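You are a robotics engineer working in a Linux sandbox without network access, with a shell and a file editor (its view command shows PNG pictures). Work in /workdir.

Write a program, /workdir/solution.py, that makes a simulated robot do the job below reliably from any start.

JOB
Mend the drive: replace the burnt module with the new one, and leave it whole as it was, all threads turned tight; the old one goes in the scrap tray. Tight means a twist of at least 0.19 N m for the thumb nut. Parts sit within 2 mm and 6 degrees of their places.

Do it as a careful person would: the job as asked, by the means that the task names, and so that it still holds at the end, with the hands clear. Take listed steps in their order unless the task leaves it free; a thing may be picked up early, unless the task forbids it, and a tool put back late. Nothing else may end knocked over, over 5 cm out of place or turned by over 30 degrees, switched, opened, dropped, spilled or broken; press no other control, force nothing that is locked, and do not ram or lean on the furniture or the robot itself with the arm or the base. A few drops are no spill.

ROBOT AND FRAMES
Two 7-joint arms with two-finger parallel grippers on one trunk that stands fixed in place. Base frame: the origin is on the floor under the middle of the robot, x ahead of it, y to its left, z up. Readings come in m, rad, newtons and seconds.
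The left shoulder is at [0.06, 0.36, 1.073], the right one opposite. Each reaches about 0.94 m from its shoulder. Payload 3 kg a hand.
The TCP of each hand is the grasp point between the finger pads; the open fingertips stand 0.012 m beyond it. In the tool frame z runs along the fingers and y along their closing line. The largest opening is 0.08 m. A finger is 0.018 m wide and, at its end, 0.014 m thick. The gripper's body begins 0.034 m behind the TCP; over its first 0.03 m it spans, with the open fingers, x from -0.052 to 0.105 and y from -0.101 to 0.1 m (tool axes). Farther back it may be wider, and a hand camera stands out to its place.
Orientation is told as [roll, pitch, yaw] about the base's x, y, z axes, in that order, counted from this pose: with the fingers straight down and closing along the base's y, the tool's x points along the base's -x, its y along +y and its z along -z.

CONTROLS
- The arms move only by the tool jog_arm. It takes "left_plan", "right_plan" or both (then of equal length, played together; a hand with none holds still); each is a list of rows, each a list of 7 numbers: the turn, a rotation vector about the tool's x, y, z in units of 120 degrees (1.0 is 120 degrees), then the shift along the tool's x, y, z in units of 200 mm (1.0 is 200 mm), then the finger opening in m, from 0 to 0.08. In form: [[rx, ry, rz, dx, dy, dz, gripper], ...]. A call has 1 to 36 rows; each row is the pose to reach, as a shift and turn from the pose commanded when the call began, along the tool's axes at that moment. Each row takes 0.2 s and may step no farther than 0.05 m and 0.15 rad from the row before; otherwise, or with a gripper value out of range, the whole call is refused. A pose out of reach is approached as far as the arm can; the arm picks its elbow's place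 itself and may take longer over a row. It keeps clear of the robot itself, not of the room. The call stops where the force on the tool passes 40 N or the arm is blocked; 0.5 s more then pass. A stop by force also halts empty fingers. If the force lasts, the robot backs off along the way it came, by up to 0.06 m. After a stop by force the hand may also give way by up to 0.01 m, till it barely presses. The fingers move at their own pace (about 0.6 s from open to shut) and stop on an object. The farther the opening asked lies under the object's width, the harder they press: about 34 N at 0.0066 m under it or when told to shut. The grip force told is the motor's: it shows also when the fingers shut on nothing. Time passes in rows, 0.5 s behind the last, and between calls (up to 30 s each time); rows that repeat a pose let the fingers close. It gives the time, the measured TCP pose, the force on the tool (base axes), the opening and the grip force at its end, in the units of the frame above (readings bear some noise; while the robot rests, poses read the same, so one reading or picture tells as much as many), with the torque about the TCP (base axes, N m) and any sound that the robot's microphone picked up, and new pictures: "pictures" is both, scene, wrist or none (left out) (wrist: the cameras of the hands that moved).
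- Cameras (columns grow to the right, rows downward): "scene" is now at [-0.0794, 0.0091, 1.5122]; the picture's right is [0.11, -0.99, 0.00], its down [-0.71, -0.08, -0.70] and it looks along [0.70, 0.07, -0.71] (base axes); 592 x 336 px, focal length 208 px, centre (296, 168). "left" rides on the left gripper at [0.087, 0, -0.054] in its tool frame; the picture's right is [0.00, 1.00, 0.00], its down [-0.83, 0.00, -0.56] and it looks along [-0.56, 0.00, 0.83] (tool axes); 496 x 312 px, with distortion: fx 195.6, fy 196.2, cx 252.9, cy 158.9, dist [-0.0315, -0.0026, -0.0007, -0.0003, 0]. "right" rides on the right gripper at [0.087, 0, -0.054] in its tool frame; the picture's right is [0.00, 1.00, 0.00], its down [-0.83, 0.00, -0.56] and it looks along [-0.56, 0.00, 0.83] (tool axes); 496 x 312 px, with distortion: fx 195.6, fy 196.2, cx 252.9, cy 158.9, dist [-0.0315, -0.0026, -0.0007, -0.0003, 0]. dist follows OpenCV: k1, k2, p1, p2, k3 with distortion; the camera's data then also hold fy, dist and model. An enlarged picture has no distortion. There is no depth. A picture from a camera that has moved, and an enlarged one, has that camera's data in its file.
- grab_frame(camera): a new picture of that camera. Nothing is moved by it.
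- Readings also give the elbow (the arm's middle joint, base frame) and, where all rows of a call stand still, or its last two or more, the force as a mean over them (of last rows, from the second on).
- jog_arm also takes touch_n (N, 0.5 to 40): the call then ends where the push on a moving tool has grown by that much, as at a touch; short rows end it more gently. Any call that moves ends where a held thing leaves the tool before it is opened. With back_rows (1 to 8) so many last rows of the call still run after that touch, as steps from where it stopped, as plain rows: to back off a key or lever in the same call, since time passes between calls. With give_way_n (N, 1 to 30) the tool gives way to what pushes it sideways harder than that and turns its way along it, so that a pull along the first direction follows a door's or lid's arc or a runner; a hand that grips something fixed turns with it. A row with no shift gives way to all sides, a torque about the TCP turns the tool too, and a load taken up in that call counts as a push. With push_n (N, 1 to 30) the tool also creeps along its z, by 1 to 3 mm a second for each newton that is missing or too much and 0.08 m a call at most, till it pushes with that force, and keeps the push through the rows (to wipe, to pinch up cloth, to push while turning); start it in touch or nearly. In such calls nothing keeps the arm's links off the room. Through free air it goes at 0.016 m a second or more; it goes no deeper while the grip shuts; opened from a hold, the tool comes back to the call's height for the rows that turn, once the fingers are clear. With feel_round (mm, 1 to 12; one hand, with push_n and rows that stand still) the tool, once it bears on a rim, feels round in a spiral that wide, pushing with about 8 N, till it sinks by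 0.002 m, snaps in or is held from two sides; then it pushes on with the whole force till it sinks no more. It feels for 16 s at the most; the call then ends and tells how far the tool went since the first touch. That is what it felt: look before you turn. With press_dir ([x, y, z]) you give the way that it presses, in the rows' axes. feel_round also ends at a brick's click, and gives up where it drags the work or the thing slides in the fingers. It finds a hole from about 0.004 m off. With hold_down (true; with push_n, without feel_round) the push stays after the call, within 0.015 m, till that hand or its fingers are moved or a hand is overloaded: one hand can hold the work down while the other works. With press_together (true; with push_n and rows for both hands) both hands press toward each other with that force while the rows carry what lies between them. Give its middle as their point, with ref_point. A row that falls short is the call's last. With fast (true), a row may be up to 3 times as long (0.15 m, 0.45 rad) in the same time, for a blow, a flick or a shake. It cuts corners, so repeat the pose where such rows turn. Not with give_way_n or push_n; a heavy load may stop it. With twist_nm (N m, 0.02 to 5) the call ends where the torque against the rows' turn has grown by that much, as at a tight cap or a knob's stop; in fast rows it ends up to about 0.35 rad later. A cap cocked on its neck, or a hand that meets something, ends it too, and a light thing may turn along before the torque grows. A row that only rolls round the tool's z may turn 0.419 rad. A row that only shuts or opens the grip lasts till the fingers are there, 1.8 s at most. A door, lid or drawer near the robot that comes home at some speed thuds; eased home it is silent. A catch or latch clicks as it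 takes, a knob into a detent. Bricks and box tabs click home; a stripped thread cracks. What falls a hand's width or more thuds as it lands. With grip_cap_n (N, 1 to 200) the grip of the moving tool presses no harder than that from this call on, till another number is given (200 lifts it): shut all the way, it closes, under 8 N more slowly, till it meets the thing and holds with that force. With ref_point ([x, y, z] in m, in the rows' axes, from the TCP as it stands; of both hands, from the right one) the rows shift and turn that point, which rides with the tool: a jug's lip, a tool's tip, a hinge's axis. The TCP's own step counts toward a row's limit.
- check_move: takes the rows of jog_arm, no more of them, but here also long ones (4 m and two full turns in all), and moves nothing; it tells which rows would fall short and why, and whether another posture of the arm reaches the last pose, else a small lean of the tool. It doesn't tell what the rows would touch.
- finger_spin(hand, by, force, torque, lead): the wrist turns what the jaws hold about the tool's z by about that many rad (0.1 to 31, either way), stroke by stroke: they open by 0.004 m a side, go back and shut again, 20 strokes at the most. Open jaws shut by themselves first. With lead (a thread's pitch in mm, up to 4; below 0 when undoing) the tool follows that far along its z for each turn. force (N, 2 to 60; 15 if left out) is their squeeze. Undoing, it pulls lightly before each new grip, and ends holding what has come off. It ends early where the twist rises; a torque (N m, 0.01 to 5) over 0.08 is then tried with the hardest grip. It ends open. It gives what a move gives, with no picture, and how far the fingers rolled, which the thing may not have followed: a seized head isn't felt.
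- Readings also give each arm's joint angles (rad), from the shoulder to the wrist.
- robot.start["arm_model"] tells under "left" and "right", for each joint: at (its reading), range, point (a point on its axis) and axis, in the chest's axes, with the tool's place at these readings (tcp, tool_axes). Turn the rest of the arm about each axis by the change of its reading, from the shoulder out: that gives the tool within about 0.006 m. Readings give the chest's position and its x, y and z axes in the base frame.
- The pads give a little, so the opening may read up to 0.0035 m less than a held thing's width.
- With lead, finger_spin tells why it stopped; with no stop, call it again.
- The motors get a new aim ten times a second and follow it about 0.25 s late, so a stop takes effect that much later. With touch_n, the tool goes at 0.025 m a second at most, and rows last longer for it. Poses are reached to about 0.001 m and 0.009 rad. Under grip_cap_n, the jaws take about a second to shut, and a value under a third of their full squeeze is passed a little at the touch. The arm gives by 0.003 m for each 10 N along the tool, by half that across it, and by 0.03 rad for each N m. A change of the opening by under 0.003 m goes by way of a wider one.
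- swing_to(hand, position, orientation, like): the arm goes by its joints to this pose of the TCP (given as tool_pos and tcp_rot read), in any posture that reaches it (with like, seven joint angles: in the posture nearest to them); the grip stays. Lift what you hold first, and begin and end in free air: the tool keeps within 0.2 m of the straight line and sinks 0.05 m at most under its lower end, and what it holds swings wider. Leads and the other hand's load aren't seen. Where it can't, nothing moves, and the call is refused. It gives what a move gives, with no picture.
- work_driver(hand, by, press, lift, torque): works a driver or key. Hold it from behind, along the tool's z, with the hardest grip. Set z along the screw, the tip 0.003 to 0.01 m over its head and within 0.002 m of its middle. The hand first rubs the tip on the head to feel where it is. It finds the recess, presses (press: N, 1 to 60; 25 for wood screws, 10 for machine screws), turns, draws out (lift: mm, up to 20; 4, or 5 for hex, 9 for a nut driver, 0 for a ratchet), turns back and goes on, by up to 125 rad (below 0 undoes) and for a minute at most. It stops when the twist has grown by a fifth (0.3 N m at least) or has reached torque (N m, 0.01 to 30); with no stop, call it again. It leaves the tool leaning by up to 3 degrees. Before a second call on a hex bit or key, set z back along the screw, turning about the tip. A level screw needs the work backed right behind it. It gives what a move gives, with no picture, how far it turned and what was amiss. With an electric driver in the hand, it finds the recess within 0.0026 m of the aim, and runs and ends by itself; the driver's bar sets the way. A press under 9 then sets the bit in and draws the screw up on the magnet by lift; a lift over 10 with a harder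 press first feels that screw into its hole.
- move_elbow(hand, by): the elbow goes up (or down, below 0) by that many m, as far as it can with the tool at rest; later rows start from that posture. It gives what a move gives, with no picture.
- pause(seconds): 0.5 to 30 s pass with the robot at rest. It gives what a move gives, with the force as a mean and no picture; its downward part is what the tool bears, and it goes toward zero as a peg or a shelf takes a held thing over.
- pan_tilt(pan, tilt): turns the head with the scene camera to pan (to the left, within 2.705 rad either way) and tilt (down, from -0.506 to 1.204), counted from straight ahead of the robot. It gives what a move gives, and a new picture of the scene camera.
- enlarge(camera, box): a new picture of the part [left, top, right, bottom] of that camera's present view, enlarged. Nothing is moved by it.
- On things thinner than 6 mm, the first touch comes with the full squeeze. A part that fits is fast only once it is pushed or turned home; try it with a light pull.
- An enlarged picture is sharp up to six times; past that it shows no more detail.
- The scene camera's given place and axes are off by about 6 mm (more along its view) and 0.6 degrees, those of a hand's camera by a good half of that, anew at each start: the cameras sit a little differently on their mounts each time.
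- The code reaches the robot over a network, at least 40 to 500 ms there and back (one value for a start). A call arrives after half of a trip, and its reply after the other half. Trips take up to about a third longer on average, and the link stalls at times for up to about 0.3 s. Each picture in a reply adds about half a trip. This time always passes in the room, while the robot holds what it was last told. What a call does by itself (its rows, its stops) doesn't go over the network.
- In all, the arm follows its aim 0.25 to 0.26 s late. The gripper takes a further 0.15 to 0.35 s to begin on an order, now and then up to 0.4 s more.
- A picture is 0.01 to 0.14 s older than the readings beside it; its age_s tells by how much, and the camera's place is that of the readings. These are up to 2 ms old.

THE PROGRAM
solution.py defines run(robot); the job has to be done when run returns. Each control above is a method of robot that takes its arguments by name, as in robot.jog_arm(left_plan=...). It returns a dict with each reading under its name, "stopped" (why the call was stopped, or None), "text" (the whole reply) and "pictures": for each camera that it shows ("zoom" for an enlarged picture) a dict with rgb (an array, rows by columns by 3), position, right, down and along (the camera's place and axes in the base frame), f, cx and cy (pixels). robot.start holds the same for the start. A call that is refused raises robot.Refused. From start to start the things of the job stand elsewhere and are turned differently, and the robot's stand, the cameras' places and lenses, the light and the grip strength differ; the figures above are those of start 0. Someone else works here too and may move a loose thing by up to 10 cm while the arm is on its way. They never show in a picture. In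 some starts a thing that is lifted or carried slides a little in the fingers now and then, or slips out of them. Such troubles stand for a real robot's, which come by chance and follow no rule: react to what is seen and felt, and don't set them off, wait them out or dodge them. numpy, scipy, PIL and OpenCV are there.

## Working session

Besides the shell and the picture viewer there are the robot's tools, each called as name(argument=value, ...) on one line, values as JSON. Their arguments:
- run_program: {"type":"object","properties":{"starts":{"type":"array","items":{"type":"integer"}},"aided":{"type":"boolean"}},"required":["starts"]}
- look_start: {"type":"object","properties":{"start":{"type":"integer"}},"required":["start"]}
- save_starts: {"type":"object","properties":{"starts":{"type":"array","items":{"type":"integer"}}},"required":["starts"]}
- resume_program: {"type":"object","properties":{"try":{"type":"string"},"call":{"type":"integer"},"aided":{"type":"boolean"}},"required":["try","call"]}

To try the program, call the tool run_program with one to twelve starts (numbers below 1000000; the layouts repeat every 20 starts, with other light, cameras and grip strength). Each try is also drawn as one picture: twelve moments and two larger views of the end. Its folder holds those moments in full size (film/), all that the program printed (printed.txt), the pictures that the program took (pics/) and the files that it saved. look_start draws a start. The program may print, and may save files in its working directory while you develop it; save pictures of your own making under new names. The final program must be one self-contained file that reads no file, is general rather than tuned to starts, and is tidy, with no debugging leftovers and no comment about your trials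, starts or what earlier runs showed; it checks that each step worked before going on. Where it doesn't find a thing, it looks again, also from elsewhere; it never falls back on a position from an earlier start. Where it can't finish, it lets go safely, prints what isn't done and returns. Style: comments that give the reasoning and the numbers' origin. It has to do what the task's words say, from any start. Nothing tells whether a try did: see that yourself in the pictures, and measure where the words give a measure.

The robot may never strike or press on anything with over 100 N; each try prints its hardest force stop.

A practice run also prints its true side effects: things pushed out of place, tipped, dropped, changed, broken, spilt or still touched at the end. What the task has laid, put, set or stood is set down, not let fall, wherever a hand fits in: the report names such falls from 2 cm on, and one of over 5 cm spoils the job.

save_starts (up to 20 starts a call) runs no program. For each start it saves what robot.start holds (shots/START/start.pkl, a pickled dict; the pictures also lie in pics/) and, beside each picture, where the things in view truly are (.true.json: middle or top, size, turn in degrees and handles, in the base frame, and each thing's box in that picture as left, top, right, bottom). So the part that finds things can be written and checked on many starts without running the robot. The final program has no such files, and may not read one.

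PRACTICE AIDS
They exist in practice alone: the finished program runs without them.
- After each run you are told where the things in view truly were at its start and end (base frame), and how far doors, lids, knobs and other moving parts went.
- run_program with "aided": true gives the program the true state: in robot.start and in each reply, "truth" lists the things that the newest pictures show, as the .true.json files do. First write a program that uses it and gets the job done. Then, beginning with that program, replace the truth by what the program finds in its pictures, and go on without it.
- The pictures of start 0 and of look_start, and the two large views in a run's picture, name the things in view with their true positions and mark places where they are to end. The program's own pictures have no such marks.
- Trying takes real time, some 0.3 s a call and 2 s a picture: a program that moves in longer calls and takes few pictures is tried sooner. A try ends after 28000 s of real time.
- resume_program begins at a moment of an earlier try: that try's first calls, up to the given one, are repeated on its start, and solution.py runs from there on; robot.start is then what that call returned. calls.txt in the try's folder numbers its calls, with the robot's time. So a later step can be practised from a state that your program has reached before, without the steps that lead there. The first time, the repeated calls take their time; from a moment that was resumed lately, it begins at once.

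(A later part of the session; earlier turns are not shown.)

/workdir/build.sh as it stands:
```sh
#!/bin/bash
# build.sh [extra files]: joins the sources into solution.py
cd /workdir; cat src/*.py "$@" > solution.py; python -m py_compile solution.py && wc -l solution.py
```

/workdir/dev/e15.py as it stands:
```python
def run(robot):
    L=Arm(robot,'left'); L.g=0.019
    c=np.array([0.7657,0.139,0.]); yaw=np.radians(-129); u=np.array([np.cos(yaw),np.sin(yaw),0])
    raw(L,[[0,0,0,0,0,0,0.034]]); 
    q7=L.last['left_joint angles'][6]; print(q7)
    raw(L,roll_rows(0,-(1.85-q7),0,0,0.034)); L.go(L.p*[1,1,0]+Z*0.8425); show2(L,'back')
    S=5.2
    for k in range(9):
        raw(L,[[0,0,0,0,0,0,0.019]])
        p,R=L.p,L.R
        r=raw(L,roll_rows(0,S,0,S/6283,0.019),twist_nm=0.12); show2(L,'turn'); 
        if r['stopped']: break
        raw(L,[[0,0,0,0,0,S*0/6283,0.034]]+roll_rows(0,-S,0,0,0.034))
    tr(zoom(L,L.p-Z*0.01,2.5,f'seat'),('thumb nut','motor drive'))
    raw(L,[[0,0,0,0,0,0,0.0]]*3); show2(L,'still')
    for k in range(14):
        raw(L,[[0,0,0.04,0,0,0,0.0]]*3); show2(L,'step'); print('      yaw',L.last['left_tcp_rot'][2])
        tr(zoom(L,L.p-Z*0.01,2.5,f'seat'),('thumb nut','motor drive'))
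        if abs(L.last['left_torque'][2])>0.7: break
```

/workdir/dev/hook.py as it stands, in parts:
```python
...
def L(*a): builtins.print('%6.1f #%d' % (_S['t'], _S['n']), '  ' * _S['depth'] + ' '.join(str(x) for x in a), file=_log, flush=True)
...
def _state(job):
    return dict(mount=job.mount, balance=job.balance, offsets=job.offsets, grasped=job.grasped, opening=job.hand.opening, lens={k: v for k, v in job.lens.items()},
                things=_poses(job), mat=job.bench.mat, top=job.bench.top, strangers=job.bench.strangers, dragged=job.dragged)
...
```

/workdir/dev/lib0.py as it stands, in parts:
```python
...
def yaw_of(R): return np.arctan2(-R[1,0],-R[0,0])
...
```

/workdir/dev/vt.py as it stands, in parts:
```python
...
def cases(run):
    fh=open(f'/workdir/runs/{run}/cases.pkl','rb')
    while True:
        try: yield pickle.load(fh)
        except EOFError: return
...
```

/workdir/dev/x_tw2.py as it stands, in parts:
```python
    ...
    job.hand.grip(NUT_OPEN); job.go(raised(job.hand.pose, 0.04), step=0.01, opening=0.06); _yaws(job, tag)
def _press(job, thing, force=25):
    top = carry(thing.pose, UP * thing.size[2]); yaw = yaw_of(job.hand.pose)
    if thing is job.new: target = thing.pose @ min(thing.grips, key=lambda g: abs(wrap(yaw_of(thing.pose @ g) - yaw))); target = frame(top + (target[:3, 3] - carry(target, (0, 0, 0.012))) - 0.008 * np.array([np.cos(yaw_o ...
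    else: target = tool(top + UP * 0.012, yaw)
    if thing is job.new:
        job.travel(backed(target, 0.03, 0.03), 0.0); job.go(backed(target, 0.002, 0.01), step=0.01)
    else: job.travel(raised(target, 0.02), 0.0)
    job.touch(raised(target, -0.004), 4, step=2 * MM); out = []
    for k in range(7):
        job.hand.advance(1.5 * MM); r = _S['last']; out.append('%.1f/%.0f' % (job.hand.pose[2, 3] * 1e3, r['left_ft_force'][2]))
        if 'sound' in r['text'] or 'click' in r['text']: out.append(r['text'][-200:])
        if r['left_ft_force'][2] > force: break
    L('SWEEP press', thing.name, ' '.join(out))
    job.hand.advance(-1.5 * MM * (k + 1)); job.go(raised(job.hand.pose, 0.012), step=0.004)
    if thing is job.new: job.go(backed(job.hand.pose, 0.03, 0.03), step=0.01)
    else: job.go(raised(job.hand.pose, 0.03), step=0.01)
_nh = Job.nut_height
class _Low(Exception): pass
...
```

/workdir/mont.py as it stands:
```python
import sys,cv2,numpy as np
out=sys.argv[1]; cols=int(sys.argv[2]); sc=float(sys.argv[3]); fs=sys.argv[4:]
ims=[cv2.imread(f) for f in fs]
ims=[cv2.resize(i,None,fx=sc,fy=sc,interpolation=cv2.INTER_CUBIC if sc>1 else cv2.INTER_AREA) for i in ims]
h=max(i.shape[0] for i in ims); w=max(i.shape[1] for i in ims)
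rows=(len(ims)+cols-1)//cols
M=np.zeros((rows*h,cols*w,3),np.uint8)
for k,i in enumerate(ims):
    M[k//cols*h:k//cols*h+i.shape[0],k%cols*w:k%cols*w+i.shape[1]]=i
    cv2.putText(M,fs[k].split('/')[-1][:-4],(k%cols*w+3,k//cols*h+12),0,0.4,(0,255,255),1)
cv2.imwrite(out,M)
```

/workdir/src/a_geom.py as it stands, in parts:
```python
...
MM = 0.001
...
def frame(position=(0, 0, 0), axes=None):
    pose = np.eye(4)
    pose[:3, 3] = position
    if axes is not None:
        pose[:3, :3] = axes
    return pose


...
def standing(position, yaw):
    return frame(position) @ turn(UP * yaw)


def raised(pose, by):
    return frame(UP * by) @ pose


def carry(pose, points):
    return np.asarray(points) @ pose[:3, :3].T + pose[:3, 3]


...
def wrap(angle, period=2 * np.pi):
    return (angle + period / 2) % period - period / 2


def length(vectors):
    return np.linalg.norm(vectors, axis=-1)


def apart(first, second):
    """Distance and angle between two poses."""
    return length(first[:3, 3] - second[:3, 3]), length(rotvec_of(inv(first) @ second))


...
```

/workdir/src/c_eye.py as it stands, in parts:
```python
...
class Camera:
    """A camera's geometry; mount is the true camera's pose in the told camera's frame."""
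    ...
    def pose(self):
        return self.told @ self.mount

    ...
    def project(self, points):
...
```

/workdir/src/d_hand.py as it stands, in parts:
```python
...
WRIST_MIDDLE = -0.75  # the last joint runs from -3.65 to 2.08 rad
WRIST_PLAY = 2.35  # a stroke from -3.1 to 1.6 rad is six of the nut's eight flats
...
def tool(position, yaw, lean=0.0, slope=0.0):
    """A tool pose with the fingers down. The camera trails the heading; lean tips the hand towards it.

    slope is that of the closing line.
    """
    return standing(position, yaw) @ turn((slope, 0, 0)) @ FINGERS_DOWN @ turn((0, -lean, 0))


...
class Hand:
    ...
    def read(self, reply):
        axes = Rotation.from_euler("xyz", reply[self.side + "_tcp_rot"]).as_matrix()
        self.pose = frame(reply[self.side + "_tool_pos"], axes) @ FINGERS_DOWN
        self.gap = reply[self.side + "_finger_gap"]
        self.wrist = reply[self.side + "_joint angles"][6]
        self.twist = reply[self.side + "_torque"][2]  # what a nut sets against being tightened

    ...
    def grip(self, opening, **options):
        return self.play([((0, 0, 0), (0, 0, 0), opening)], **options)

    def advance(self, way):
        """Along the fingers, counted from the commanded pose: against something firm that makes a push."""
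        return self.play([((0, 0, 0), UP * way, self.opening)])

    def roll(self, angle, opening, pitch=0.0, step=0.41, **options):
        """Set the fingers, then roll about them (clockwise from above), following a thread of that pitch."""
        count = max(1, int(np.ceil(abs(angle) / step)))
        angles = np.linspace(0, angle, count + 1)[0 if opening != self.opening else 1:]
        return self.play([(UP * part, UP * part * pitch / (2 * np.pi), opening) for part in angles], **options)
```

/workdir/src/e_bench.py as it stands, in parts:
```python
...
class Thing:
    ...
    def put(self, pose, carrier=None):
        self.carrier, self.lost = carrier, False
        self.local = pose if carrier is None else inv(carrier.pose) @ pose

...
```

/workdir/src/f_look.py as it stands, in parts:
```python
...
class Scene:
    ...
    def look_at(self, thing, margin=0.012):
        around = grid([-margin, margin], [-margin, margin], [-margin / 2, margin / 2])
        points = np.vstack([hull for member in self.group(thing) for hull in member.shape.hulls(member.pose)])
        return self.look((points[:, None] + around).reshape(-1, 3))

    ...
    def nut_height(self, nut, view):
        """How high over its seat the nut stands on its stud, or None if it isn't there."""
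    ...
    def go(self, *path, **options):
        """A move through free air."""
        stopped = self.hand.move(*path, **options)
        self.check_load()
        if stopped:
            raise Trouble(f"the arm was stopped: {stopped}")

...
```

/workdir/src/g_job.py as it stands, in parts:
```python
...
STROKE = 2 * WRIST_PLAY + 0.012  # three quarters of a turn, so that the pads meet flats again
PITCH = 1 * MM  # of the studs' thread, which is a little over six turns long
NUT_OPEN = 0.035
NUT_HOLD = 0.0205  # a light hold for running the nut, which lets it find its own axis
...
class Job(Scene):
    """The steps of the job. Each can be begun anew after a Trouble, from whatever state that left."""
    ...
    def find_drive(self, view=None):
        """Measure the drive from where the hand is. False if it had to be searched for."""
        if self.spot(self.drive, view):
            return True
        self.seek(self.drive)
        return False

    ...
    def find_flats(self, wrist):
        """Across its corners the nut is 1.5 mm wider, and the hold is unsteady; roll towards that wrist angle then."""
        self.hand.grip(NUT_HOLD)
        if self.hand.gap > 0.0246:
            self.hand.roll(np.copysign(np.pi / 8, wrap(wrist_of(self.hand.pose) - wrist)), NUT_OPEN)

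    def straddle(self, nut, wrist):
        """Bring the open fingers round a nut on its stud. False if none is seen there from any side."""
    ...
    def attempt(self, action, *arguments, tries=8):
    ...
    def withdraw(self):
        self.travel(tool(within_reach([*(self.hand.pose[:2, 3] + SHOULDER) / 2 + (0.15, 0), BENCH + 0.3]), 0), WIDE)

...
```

```bash
cd /workdir; cat > dev/x_tw4.py <<'E'


_ANG = {}
def _nt(job, nut):
    T = _S['last'].get('truth') or []; T = T['things'] if isinstance(T, dict) else T
    T = [t for t in T if t['name'] == 'thumb nut' and 'centre' in t]
    t = min(T, key=lambda t: length(nut.middle - t['centre'])) if T else None
    return '%d@%d' % (round(t['centre'][2] * 1e3) - 830, t['yaw']) if t else '-'
def _yaws(job, tag):
    job.look_at(job.drive)
    L('SWEEP yaws', tag, [(t['centre'], t['yaw'], t['tilt']) for t in _S['truth'].get('thumb nut', [])], 'drive', [(t['centre'], t['yaw']) for t in _S['truth'].get('motor drive', [])])
def _turn(job, nut, step, most, tag, stop=0.55, pics=False):
    P = 4.5 * MM
    job.straddle(nut, WRIST_MIDDLE + np.sign(step) * WRIST_PLAY); out = []; done = 0; end = False
    while not end:
        job.find_flats(WRIST_MIDDLE); job.hand.grip(0.0); job.hand.advance(P); gap = job.hand.gap; tw = 0
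        while abs(job.hand.wrist - step - WRIST_MIDDLE) < WRIST_PLAY + 0.15 or (job.hand.wrist - WRIST_MIDDLE) * step > 0:
            a = step if tw < 0.15 or step < 0 else step / 2.5
            job.hand.roll(a, 0.0, PITCH); r = _S['last']; done += abs(a); _ANG[nut.name] = _ANG.get(nut.name, 0) + a; tw = job.hand.twist
            before = _nt(job, nut)
            if pics: job.robot.grab_frame(camera='left')
            out.append('%.3f:%.2f/%.0f/%.1f/%s' % (_ANG[nut.name] / 2 / np.pi, tw, r['left_ft_force'][2], job.hand.gap * 1e3, before + ('=' + _nt(job, nut) if pics else '')))
            if done > most or (step > 0 and (tw > stop or job.hand.gap > gap + 0.0008)): end = True; break
        job.hand.advance(-P); nut.put(standing(nut.pose[:3, 3], yaw_of(job.hand.pose)), job.drive)
        if not end: job.hand.roll(-np.sign(step) * STROKE, NUT_OPEN); out.append('|')
    L('SWEEP', tag, nut.name, ' '.join(out))
    job.hand.grip(NUT_OPEN); job.go(raised(job.hand.pose, 0.04), step=0.01, opening=0.06); _yaws(job, tag)
def _down(job, nut, turns):
    job.attempt(job.start_nut, nut); done = STROKE; log = []
    while done < turns * 2 * np.pi - 0.05:
        view = job.look_at(job.drive); job.find_drive(view); job.nut_height(nut, view); log.append(_nt(job, nut))
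        target = tool(carry(nut.pose, nut.grips[0][:3, 3]), yaw_of(job.hand.pose))
        if apart(job.hand.pose, target)[0] > 0.8 * MM: job.go(target)
        job.hand.grip(NUT_HOLD); a = min(STROKE, turns * 2 * np.pi - done); y0 = yaw_of(job.hand.pose)
        job.hand.roll(a, NUT_HOLD, PITCH); a += wrap(y0 - yaw_of(job.hand.pose) - a); done += a
        nut.put(standing(nut.pose[:3, 3], yaw_of(job.hand.pose)), job.drive)
        job.hand.roll(-STROKE if done < turns * 2 * np.pi - 0.05 else 0, NUT_OPEN)
    _ANG[nut.name] = done; L('SWEEP down', nut.name, round(done / 2 / np.pi, 3), log)
    job.go(raised(job.hand.pose, 0.03), step=0.01)
def _run(robot):
    job = Job(robot); a, b = job.nuts; job.attempt(job.get_bearings); _yaws(job, 'start')
    variant = _VAR[min(_VAR, key=lambda k: length(np.array(k) - job.drive.pose[:2, 3]))]; L('SWEEP variant', variant)
    if variant == 0: _turn(job, a, -0.25, 8.5, 'orig undo', pics=True)
    job.attempt(job.unscrew, a)
    if variant > 0: job.attempt(job.unscrew, b)
    parts = job.layers[{0: 3, 1: 3, 2: 2, 3: 0}[variant]:]
    for p in parts[::-1]: job.attempt(job.set_aside, p)
    for p in parts: job.attempt(job.fit, p)
    if variant > 0: _down(job, b, 5.8)
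    _down(job, a, 5.7)
    _yaws(job, 'low')
    _turn(job, a, 0.15, 8, '1 A to stop')
    if variant > 0:
        _turn(job, b, 0.15, 8, '2 B to stop')
        _turn(job, a, 0.1, 3, '3 A again')
    _turn(job, a, -0.1, 2, '4 A undo')
    job.withdraw()
_VAR = {(0.649, 0.241): 0, (0.66, 0.194): 1, (0.663, 0.245): 2, (0.703, 0.079): 3}
E
./build.sh dev/hook.py dev/x_tw4.py
```

```text
1934 solution.py
```

run_program(starts=[1,2,4,9], aided=true)

```text
start 1: the program ran to its end; ended at 338 s after 265 calls; force stops 0; side effects: none; picture: runs/032_start1/film.png
truly, at the start (base frame, m): motor drive middle [0.649, 0.241, 0.787], turned -163.0 degrees; new module middle [0.38, 0.078, 0.755], turned -38.0 degrees; drive heat sink middle [0.649, 0.24, 0.786], turned -163.0 degrees; drive fan middle [0.649, 0.24, 0.805], turned -163.0 degrees; finger guard middle [0.649, 0.241, 0.818], turned -163.0 degrees; thumb nut middle [0.683, 0.251, 0.83], turned -163.0 degrees; thumb nut middle [0.615, 0.23, 0.83], turned -163.0 degrees; scrap tray top [0.617, 0.023, 0.744], turned -25.0 degrees; motor drive leaflet middle [0.798, -0.049, 0.873], turned -135.0 degrees; scrap tray middle [0.617, 0.023, 0.752], turned -25.0 degrees; spares plate middle [0.38, 0.078, 0.744], turned -128.0 degrees
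truly, at the end (base frame, m): motor drive middle [0.647, 0.242, 0.787], turned -164.0 degrees; new module middle [0.38, 0.078, 0.755], turned -38.0 degrees; drive heat sink middle [0.648, 0.242, 0.786], turned -164.0 degrees; drive fan middle [0.648, 0.242, 0.805], turned -164.0 degrees; finger guard middle [0.647, 0.242, 0.818], turned -164.0 degrees; thumb nut middle [0.682, 0.251, 0.83], turned -164.0 degrees; thumb nut middle [0.612, 0.232, 0.831], turned 159.0 degrees; burnt module middle [0.647, 0.242, 0.767], turned -165.0 degrees; scrap tray top [0.617, 0.023, 0.744], turned -25.0 degrees; spares plate middle [0.38, 0.078, 0.744], turned -128.0 degrees; scrap tray middle [0.617, 0.023, 0.752], turned -25.0 degrees

start 2: the program ran to its end; ended at 604 s after 312 calls; force stops 0; side effects: none; picture: runs/032_start2/film.png
truly, at the start (base frame, m): motor drive middle [0.66, 0.194, 0.787], turned -119.0 degrees; new module middle [0.415, 0.03, 0.755], turned -27.0 degrees; drive heat sink middle [0.66, 0.193, 0.786], turned -119.0 degrees; drive fan middle [0.66, 0.193, 0.805], turned -119.0 degrees; finger guard middle [0.66, 0.194, 0.818], turned -119.0 degrees; thumb nut middle [0.677, 0.225, 0.83], turned -119.0 degrees; thumb nut middle [0.643, 0.162, 0.83], turned -119.0 degrees; scrap tray top [0.53, -0.049, 0.744], turned -135.0 degrees; spares plate middle [0.415, 0.03, 0.744], turned -117.0 degrees; scrap tray middle [0.53, -0.049, 0.752], turned -135.0 degrees
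truly, at the end (base frame, m): motor drive middle [0.656, 0.194, 0.787], turned -117.0 degrees; new module middle [0.415, 0.03, 0.755], turned -27.0 degrees; drive heat sink middle [0.656, 0.194, 0.786], turned -117.0 degrees; drive fan middle [0.656, 0.194, 0.805], turned -117.0 degrees; finger guard middle [0.656, 0.194, 0.818], turned -117.0 degrees; thumb nut middle [0.672, 0.226, 0.83], turned -36.0 degrees; thumb nut middle [0.639, 0.162, 0.831], turned 127.0 degrees; scrap tray top [0.53, -0.049, 0.744], turned -135.0 degrees; spares plate middle [0.415, 0.03, 0.744], turned -117.0 degrees; scrap tray middle [0.53, -0.049, 0.752], turned -135.0 degrees

start 4: the program ran to its end; ended at 676 s after 352 calls; force stops 0; side effects: none; picture: runs/032_start4/film.png
truly, at the start (base frame, m): motor drive middle [0.663, 0.245, 0.787], turned -129.0 degrees; new module middle [0.35, 0.107, 0.755], turned -57.0 degrees; drive heat sink middle [0.663, 0.245, 0.786], turned -129.0 degrees; drive fan middle [0.663, 0.245, 0.805], turned -129.0 degrees; finger guard middle [0.663, 0.245, 0.818], turned -129.0 degrees; thumb nut middle [0.686, 0.273, 0.83], turned -129.0 degrees; thumb nut middle [0.64, 0.217, 0.83], turned -129.0 degrees; scrap tray top [0.575, -0.011, 0.744], turned -77.0 degrees; spares plate middle [0.35, 0.107, 0.744], turned -147.0 degrees; scrap tray middle [0.575, -0.011, 0.752], turned -77.0 degrees
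truly, at the end (base frame, m): motor drive middle [0.662, 0.247, 0.787], turned -130.0 degrees; new module middle [0.35, 0.107, 0.755], turned -57.0 degrees; drive heat sink middle [0.662, 0.247, 0.786], turned -130.0 degrees; drive fan middle [0.662, 0.247, 0.805], turned -130.0 degrees; finger guard middle [0.662, 0.247, 0.818], turned -129.0 degrees; thumb nut middle [0.685, 0.275, 0.83], turned 56.0 degrees; thumb nut middle [0.639, 0.22, 0.831], turned -14.0 degrees; scrap tray top [0.575, -0.011, 0.744], turned -77.0 degrees; spares plate middle [0.35, 0.107, 0.744], turned -147.0 degrees; scrap tray middle [0.575, -0.011, 0.752], turned -77.0 degrees

start 9: the program ran to its end; ended at 766 s after 476 calls; force stops 0; side effects: none; picture: runs/032_start9/film.png
truly, at the start (base frame, m): motor drive middle [0.703, 0.079, 0.787], turned -150.0 degrees; new module middle [0.437, -0.018, 0.755], turned -57.0 degrees; drive heat sink middle [0.703, 0.079, 0.786], turned -150.0 degrees; drive fan middle [0.703, 0.079, 0.805], turned -150.0 degrees; finger guard middle [0.703, 0.079, 0.818], turned -150.0 degrees; thumb nut middle [0.734, 0.097, 0.83], turned -150.0 degrees; thumb nut middle [0.672, 0.06, 0.83], turned -150.0 degrees; scrap tray top [0.546, -0.086, 0.744], turned 171.0 degrees; motor drive leaflet middle [0.747, -0.146, 0.873], turned -135.0 degrees; scrap tray middle [0.546, -0.086, 0.752], turned 171.0 degrees; placer nozzle middle [0.868, 0.371, 0.769], turned -135.0 degrees; mini reel middle [0.919, 0.285, 0.793], turned -135.0 degrees; spares plate middle [0.437, -0.018, 0.744], turned -147.0 degrees; mini reel middle [0.943, 0.309, 0.793], turned -135.0 degrees; placer nozzle middle [0.904, 0.408, 0.769], turned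 -135.0 degrees; reel stand middle [0.933, 0.343, 0.751], turned -135.0 degrees
truly, at the end (base frame, m): motor drive middle [0.702, 0.078, 0.787], turned -149.0 degrees; new module middle [0.437, -0.018, 0.755], turned -57.0 degrees; drive heat sink middle [0.702, 0.078, 0.786], turned -149.0 degrees; drive fan middle [0.702, 0.078, 0.805], turned -149.0 degrees; finger guard middle [0.701, 0.078, 0.818], turned -149.0 degrees; thumb nut middle [0.733, 0.096, 0.83], turned 133.0 degrees; thumb nut middle [0.671, 0.06, 0.831], turned -30.0 degrees; scrap tray top [0.546, -0.086, 0.744], turned 171.0 degrees; spares plate middle [0.437, -0.018, 0.744], turned -147.0 degrees; scrap tray middle [0.546, -0.086, 0.752], turned 171.0 degrees
```

```bash
cd /workdir; for s in 1 2 4 9; do echo == $s; grep -e SWEEP -e TROUBLE runs/032_start$s/log.txt | sed -E 's/ +/ /g; s/SWEEP //; s/\/2[345]\.[0-9]\//\//g' | cut -c1-1300; done
```

```text
== 1
 35.6 #13 yaws start [([0.683, 0.251, 0.83], -163.0, 0), ([0.615, 0.23, 0.83], -163.0, 0)] drive [([0.649, 0.241, 0.787], -163.0)]
 35.6 #13 variant 0
 90.3 #101 orig undo first nut -0.040:-0.18/10/0@-150=0@-150 -0.080:0.02/9/0@-135=0@-135 -0.119:0.02/10/0@-120=0@-120 -0.159:0.02/10/0@-106=0@-106 -0.199:0.01/10/0@-92=0@-92 -0.239:0.05/9/1@-77=1@-77 -0.279:-0.01/10/1@-63=1@-63 -0.318:-0.01/10/1@-48=1@-48 -0.358:0.00/10/1@-34=1@-34 -0.398:0.07/10/1@-20=1@-20 -0.438:0.02/10/1@-6=1@-6 -0.477:0.02/8/1@9=1@9 -0.517:0.01/10/1@23=1@23 -0.557:-0.03/10/1@38=1@38 -0.597:-0.05/10/1@52=1@52 -0.637:0.03/11/1@66=1@66 -0.676:-0.01/10/1@81=1@81 -0.716:0.00/11/1@95=1@95 -0.756:-0.06/11/1@109=1@109 | -0.796:0.00/12/1@124=1@124 -0.836:0.05/12/1@138=1@138 -0.875:-0.02/11/1@152=1@152 -0.915:0.05/11/1@167=1@167 -0.955:0.01/11/1@-179=1@-179 -0.995:0.00/9/1@-165=1@-165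 -1.035:-0.04/11/1@-150=1@-150 -1.074:0.01/10/1@-136=1@-136 -1.114:0.02/10/1@-122=1@-122 -1.154:-0.02/10/1@-107=1@-107 -1.194:0.10/10/1@-93=1@-93 -1.233:0.01/8/2@-79=2@-79 -1.273:0.02/10/2@-65=2@-65 -1.313:0.00/9/2@-50=2@-50 -1.353:0.00/8/2@-36=2@-36 -1.393:0.01/9/2@-21=2@-21
 93.1 #104 yaws orig undo [([0.683, 0.251, 0.83], -163.0, 0), ([0.614, 0.23, 0.832], -21.0, 0)] drive [([0.649, 0.241, 0.787], -163.0)]
 262.1 #193 down first nut 5.7 ['6@142', '5@-128', '4@-38', '3@52', '3@142', '2@-127', '1@-38']
 263.4 #195 yaws low [([0.682, 0.252, 0.83], -164.0, 0), ([0.613, 0.231, 0.831], 161.0, 0)] drive [([0.648, 0.241, 0.787], -164.0)]
 293.4 #223 1 A to stop first nut 5.724:-0.04/10/1@152 5.748:0.01/8/1@144 5.772:0.02/9/1@136 5.796:0.04/8/1@127 5.820:0.06/8/0@118 5.844:0.00/8/0@110 5.868:-0.04/8/0@101 5.891:0.02/7/0@93 5.915:0.02/7/0@84 5.939:0.01/6/0@76 5.963:0.22/9/0@67 5.973:0.16/8/0@64 5.982:0.25/8/0@60 5.992:0.27/7/0@57 6.001:0.24/8/0@54 6.011:0.33/8/0@51 6.020:0.68/8/0@51
 296.1 #226 yaws 1 A to stop [([0.682, 0.251, 0.83], -164.0, 0), ([0.612, 0.232, 0.83], 50.0, 0)] drive [([0.647, 0.242, 0.787], -164.0)]
 330.9 #261 4 A undo first nut 6.004:-0.18/8/0@50 5.989:-0.23/8/0@55 5.973:-0.19/8/0@61 5.957:-0.15/8/0@67 5.941:-0.07/8/0@73 5.925:-0.01/8/0@79 5.909:-0.02/7/0@85 5.893:-0.06/7/0@90 5.877:-0.04/8/0@96 5.861:0.01/8/0@102 5.845:0.00/9/0@107 5.829:0.01/8/0@113 5.813:-0.01/9/0@119 5.798:-0.01/9/1@125 5.782:-0.04/9/1@130 5.766:-0.02/9/1@136 5.750:-0.04/9/1@142 5.734:0.02/8/1@148 5.718:-0.01/7/1@153 5.702:0.01/8/1@159
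 334.2 #264 yaws 4 A undo [([0.682, 0.251, 0.83], -164.0, 0), ([0.612, 0.232, 0.831], 159.0, 0)] drive [([0.647, 0.242, 0.787], -164.0)]
== 2
 41.7 #13 yaws start [([0.677, 0.225, 0.83], -119.0, 0), ([0.643, 0.162, 0.83], -119.0, 0)] drive [([0.66, 0.194, 0.787], -119.0)]
 41.7 #13 variant 1
 350.6 #144 down second nut 5.8 ['6@53', '5@143', '4@-127', '3@-36', '3@53', '2@144', '1@-127']
 461.6 #196 down first nut 5.7 ['6@91', '5@-179', '4@-89', '3@1', '3@91', '2@-179', '1@-89']
 463.2 #198 yaws low [([0.672, 0.226, 0.831], 35.0, 0), ([0.639, 0.162, 0.831], 112.0, 0)] drive [([0.656, 0.194, 0.787], -117.0)]
 498.4 #227 1 A to stop first nut 5.724:0.01/8/1@103 5.748:-0.02/8/1@95 5.771:0.03/9/1@86 5.795:0.01/8/1@77 5.819:-0.02/10/0@69 5.843:-0.05/8/0@60 5.867:-0.03/8/0@52 5.891:0.01/8/0@43 5.915:0.02/10/0@34 5.939:0.00/9/0@26 5.962:0.12/9/0@17 5.986:0.22/8/0@10 5.996:0.26/10/0@6 6.005:0.30/9/0@3 6.015:0.35/9/0@0 6.025:0.67/8/0@0
 501.4 #230 yaws 1 A to stop [([0.672, 0.226, 0.831], 35.0, 0), ([0.639, 0.162, 0.83], 0.0, 0)] drive [([0.656, 0.194, 0.787], -118.0)]
 527.3 #252 2 B to stop second nut 5.824:-0.03/8/0@26 5.848:0.01/8/0@18 5.872:-0.01/10/0@9 5.896:0.02/9/0@0 5.920:0.02/11/0@-8 5.944:0.10/8/0@-17 5.967:0.20/9/0@-25 5.977:0.20/9/0@-29 5.986:0.28/11/0@-32 5.996:0.27/10/0@-35 6.006:0.61/10/0@-36
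 530.4 #255 yaws 2 B to stop [([0.672, 0.226, 0.83], -36.0, 0), ([0.639, 0.162, 0.83], 0.0, 0)] drive [([0.656, 0.194, 0.787], -117.0)]
 548.2 #269 3 A again first nut 6.040:0.52/10/0@0 6.047:0.56/10/0@0
 551.6 #272 yaws 3 A again [([0.672, 0.226, 0.83], -36.0, 0), ([0.639, 0.162, 0.83], 0.0, 0)] drive [([0.656, 0.194, 0.787], -117.0)]
 596.9 #308 4 A undo first nut 6.031:-0.27/13/0@5 6.015:-0.23/14/0@11 5.999:-0.11/13/0@17 5.983:-0.05/10/0@22 5.967:-0.05/10/0@29 5.951:-0.02/12/0@35 5.935:0.00/11/0@40 5.919:-0.01/10/0@46 5.904:-0.02/14/0@53 5.888:-0.01/11/0@59 5.872:0.01/11/0@65 5.856:0.01/11/0@70 5.840:-0.04/9/1@78 5.824:0.00/11/1@93 5.808:-0.01/12/1@99 5.792:-0.03/11/1@104 5.776:-0.02/9/1@110 5.760:0.02/11/1@116 5.744:-0.02/10/1@122 5.728:-0.04/10/1@127
 600.3 #311 yaws 4 A undo [([0.672, 0.226, 0.83], -36.0, 0), ([0.639, 0.162, 0.831], 127.0, 0)] drive [([0.656, 0.194, 0.787], -117.0)]
== 4
 41.6 #13 yaws start [([0.686, 0.273, 0.83], -129.0, 0), ([0.64, 0.217, 0.83], -129.0, 0)] drive [([0.663, 0.245, 0.787], -129.0)]
 41.6 #13 variant 2
 407.7 #177 down second nut 5.8 ['6@147', '5@-123', '4@-32', '3@58', '3@148', '2@-122', '1@-32']
 525.2 #234 down first nut 5.7 ['6@-39', '5@51', '4@142', '3@-129', '3@-39', '2@51', '1@141']
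 526.8 #236 yaws low [([0.685, 0.275, 0.831], 130.0, 0), ([0.64, 0.219, 0.831], -19.0, 0)] drive [([0.662, 0.247, 0.787], -129.0)]
 566.5 #268 1 A to stop first nut 5.724:0.02/10/1@-27 5.748:-0.01/10/1@-36 5.772:0.01/10/1@-44 5.796:0.01/12/1@-53 5.820:-0.01/10/0@-61 5.844:0.04/8/0@-70 5.868:0.01/8/0@-78 5.891:0.01/8/0@-87 5.915:-0.02/8/0@-95 5.939:0.08/7/0@-104 5.963:0.17/7/0@-112 5.973:0.21/9/0@-116 5.982:0.23/8/0@-119 5.992:0.27/7/0@-122 6.001:0.28/9/0@-125 6.011:0.26/9/0@-129 6.020:0.48/8/0@-130 6.030:0.54/8/0@-130 6.039:0.58/8/0@-130
 569.6 #271 yaws 1 A to stop [([0.685, 0.275, 0.831], 129.0, 0), ([0.639, 0.22, 0.83], -131.0, 0)] drive [([0.662, 0.247, 0.787], -129.0)]
 598.8 #295 2 B to stop second nut 5.824:0.01/10/0@121 5.848:-0.01/8/0@112 5.872:0.02/9/0@103 5.896:-0.02/7/0@95 5.919:-0.02/8/0@86 5.943:0.06/7/0@78 5.967:0.16/8/0@69 5.977:0.22/8/0@66 5.986:0.25/8/0@63 5.996:0.23/8/0@59 6.005:0.34/7/0@56 6.015:0.60/6/0@56
 602.0 #298 yaws 2 B to stop [([0.685, 0.275, 0.83], 56.0, 0), ([0.639, 0.22, 0.83], -131.0, 0)] drive [([0.662, 0.247, 0.787], -130.0)]
 620.2 #311 3 A again first nut 6.055:0.49/9/0@-132 6.062:0.43/9/0@-132 6.068:0.43/8/0@-132
 623.4 #314 yaws 3 A again [([0.685, 0.275, 0.83], 56.0, 0), ([0.639, 0.22, 0.83], -131.0, 0)] drive [([0.662, 0.247, 0.787], -130.0)]
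 668.0 #348 4 A undo first nut 6.052:-0.25/12/0@-126 6.036:-0.23/10/0@-120 6.020:-0.14/12/0@-114 6.004:-0.10/11/0@-108 5.989:-0.03/11/0@-102 5.973:0.01/10/0@-95 5.957:0.01/10/0@-89 5.941:-0.01/12/0@-83 5.925:-0.01/10/0@-77 5.909:-0.02/12/0@-72 5.893:0.02/12/0@-66 5.877:0.03/8/1@-60 5.861:-0.04/10/1@-54 5.845:-0.01/10/1@-48 5.829:-0.02/8/1@-43 5.813:0.06/10/1@-37 5.798:-0.02/10/1@-31 5.782:-0.04/10/1@-25 5.766:0.03/11/1@-20 5.750:0.01/8/1@-14
 671.9 #351 yaws 4 A undo [([0.685, 0.275, 0.83], 56.0, 0), ([0.639, 0.22, 0.831], -14.0, 0)] drive [([0.662, 0.247, 0.787], -130.0)]
== 9
 42.3 #13 yaws start [([0.734, 0.097, 0.83], -150.0, 0), ([0.672, 0.06, 0.83], -150.0, 0)] drive [([0.703, 0.079, 0.787], -150.0)]
 42.3 #13 variant 3
 510.4 #283 down second nut 5.8 ['6@-136', '5@-46', '4@44', '3@134', '3@-136', '2@-46', '1@44']
 630.9 #353 down first nut 5.7 ['6@-51', '5@39', '4@130', '3@-141', '3@-50', '2@39', '1@129']
 632.3 #355 yaws low [([0.733, 0.097, 0.831], -153.0, 0), ([0.671, 0.059, 0.831], -32.0, 0)] drive [([0.702, 0.078, 0.787], -149.0)]
 666.7 #387 1 A to stop first nut 5.724:0.00/9/1@-41 5.748:-0.01/9/1@-49 5.772:-0.01/10/1@-58 5.796:-0.05/10/1@-66 5.820:0.02/10/0@-75 5.844:0.02/10/0@-84 5.868:-0.01/8/0@-92 5.891:0.04/8/0@-101 5.915:0.01/9/0@-109 5.939:0.09/7/0@-118 5.963:0.15/10/0@-126 5.973:0.14/8/0@-129 5.997:0.28/6/0@-138 6.006:0.35/8/0@-141 6.016:0.55/10/0@-141 6.025:0.44/7/0@-141 6.035:0.45/7/0@-141
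 669.6 #390 yaws 1 A to stop [([0.733, 0.097, 0.831], -153.0, 0), ([0.671, 0.059, 0.83], -141.0, 0)] drive [([0.702, 0.078, 0.787], -149.0)]
 695.7 #415 2 B to stop second nut 5.824:0.02/6/0@-161 5.848:0.00/9/0@-170 5.872:0.03/8/0@-179 5.896:0.02/9/0@173 5.920:-0.01/8/0@164 5.944:0.07/7/0@156 5.967:0.13/7/0@147 5.991:0.25/6/0@139 6.001:0.25/4/0@136 6.010:0.46/4/0@134 6.020:0.46/5/0@134 6.029:0.46/4/0@134 6.039:0.45/6/0@133
 699.3 #418 yaws 2 B to stop [([0.733, 0.097, 0.83], 134.0, 0), ([0.671, 0.06, 0.83], -141.0, 0)] drive [([0.702, 0.078, 0.787], -149.0)]
 719.1 #435 3 A again first nut 6.051:-0.05/10/0@-141 6.067:0.22/8/0@-141 6.073:0.51/9/0@-141 6.079:0.59/9/0@-141
 722.0 #438 yaws 3 A again [([0.733, 0.096, 0.83], 133.0, 0), ([0.671, 0.06, 0.83], -141.0, 0)] drive [([0.702, 0.078, 0.787], -149.0)]
 759.1 #472 4 A undo first nut 6.063:-0.16/10/0@-140 6.047:-0.25/9/0@-134 6.032:-0.15/7/0@-128 6.016:-0.10/6/0@-123 6.000:-0.04/9/0@-117 5.984:-0.02/11/0@-111 5.968:-0.04/11/0@-105 5.952:-0.01/7/0@-99 5.936:-0.06/7/0@-94 5.920:-0.01/7/0@-88 5.904:0.00/9/0@-82 5.888:0.02/7/0@-76 5.872:-0.06/10/0@-71 5.856:-0.01/8/1@-65 5.841:-0.05/8/1@-59 5.825:-0.03/10/1@-54 5.809:-0.01/11/1@-48 5.793:0.04/9/1@-42 5.777:0.00/8/1@-37 5.761:-0.06/10/1@-31
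 762.0 #475 yaws 4 A undo [([0.733, 0.096, 0.83], 133.0, 0), ([0.671, 0.06, 0.831], -30.0, 0)] drive [([0.702, 0.078, 0.787], -149.0)]
```

```bash
cd /workdir; ls v pics | head -120; python - <<'E'
import pickle
f=open('runs/031_start1/cases.pkl','rb')
E
ls runs/030_start1/pics | head -20; ls runs/030_start1/pics | wc -l
```

```text
pics:

v:
a.png
b.png
scenes0.png
scenes1.png
000_left.json
000_left.png
000_right.json
000_right.png
000_scene.json
000_scene.png
004_left.json
004_left.png
005_left.json
005_left.png
007_left.json
007_left.png
010_zoom.json
010_zoom.png
012_zoom.json
012_zoom.png
015_zoom.json
015_zoom.png
016_zoom.json
016_zoom.png
110
```

```bash
cd /workdir; ls runs/030_start1/ | grep -e new_module -e burnt; ls runs/030_start1/pics/*.png | tr '\n' ' ' | sed 's#runs/030_start1/pics/##g'; grep -n "fit new module" runs/030_start1/log.txt
```

```text
m013_6_new_module.jpg
m016_6_new_module.jpg
m043_131_burnt_module.jpg
m044_139_burnt_module.jpg
m046_142_burnt_module.jpg
m047_148_burnt_module.jpg
m048_151_new_module.jpg
m049_157_new_module.jpg
m050_159_new_module.jpg
m051_161_new_module.jpg
m054_170_new_module.jpg
000_left.png 000_right.png 000_scene.png 004_left.png 005_left.png 007_left.png 010_zoom.png 012_zoom.png 015_zoom.png 016_zoom.png 019_zoom.png 055_zoom.png 057_zoom.png 065_zoom.png 104_zoom.png 106_zoom.png 112_zoom.png 120_zoom.png 123_zoom.png 128_zoom.png 137_zoom.png 139_zoom.png 145_zoom.png 153_zoom.png 155_zoom.png 160_zoom.png 169_zoom.png 171_zoom.png 172_zoom.png 179_zoom.png 182_zoom.png 189_zoom.png 191_zoom.png 193_zoom.png 194_zoom.png 203_zoom.png 205_zoom.png 211_zoom.png 213_zoom.png 214_zoom.png 225_zoom.png 227_zoom.png 234_zoom.png 236_zoom.png 237_zoom.png 246_zoom.png 248_zoom.png 255_zoom.png 257_zoom.png 258_zoom.png 266_zoom.png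 268_zoom.png 277_zoom.png 279_zoom.png 280_zoom.png 292: 319.8 #148 > fit new module
```

```bash
cd /workdir; P=runs/030_start1/pics; python mont.py v/a.png 2 1.6 $P/004_left.png $P/007_left.png $P/153_zoom.png $P/182_zoom.png $P/189_zoom.png $P/211_zoom.png
```

```text
(no output)
```

View /workdir/v/a.png

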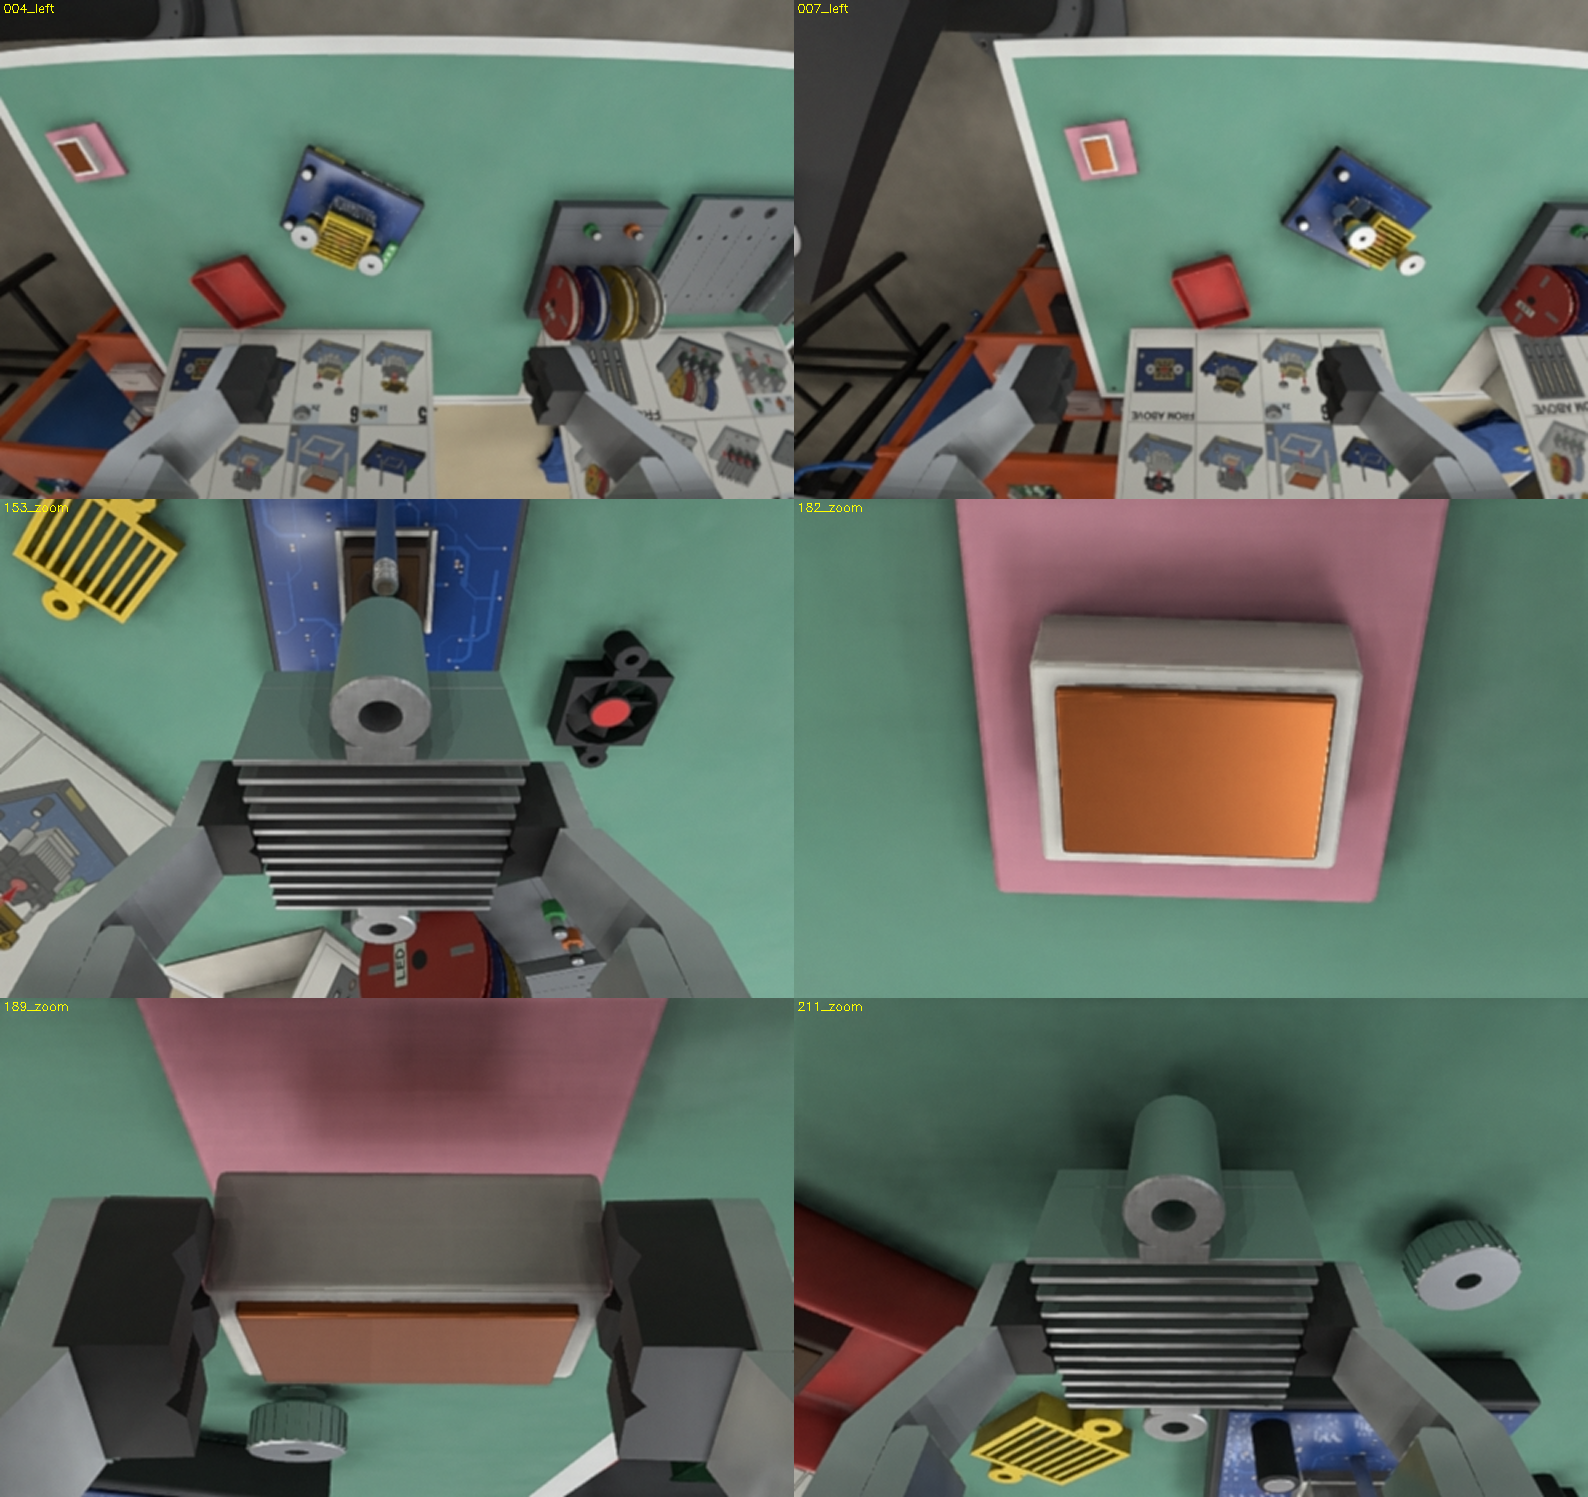

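```bash
cd /workdir; python - <<'E'
s=open('dev/x_tw4.py').read()
p=open('dev/x_tw2.py').read()
press=p[p.index('def _press'):p.index('_nh = Job')].replace('force=25','force=34').replace('range(7)','range(14)')
i=s.index('def _run(robot):')
s=s[:i]+press+'''def _run(robot):
    job = Job(robot); a, b = job.nuts; job.attempt(job.get_bearings); _yaws(job, 'start')
    variant = _VAR[min(_VAR, key=lambda k: length(np.array(k) - job.drive.pose[:2, 3]))]; L('SWEEP variant', variant)
    if variant == 0:
        pic = robot.pan_tilt(pan=-0.05, tilt=0.62)['pictures']['scene']; cam = Camera(pic, frame()); c = cam.project(np.array([[0.798, -0.049, 0.873]]))[0]
        for dx, dy, w in ((0, 0, 80), (-20, -12, 49), (20, -12, 49), (-20, 14, 49), (20, 14, 49)):
            robot.enlarge(camera='scene', box=[int(c[0] + dx - w), int(c[1] + dy - w * .567), int(c[0] + dx + w), int(c[1] + dy + w * .567)])
    job.attempt(job.unscrew, a); job.attempt(job.unscrew, b)
    if variant > 0:
        for p in job.layers[::-1]: job.attempt(job.set_aside, p)
        if variant == 2:
            job.burnt.is_scrap = False; job.attempt(job.set_aside, job.burnt); job.new, job.burnt = job.burnt, job.new
        else: job.attempt(job.scrap, job.burnt)
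        job.attempt(job.fit, job.new)
        if variant == 3: _press(job, job.new)
        for p in job.layers: job.attempt(job.fit, p)
        _pickle.dump(_state(job), open('state_stack_%d.pkl' % _S['n'], 'wb'))
        _down(job, b, 5.8)
    _down(job, a, 5.8)
    _pickle.dump(_state(job), open('state_low_%d.pkl' % _S['n'], 'wb'))
    _turn(job, a, 0.15, 4, '1 A to stop', 0.5)
    if variant == 0: _down(job, b, 5.3)
    _turn(job, b, 0.15, 6, '2 B to stop', 0.5)
    job.withdraw()
_VAR = {(0.649, 0.241): 0, (0.66, 0.194): 1, (0.663, 0.245): 2, (0.703, 0.079): 3}
'''
open('dev/x_tw5.py','w').write(s)
E
./build.sh dev/hook.py dev/x_tw5.py
```

```text
1956 solution.py
```

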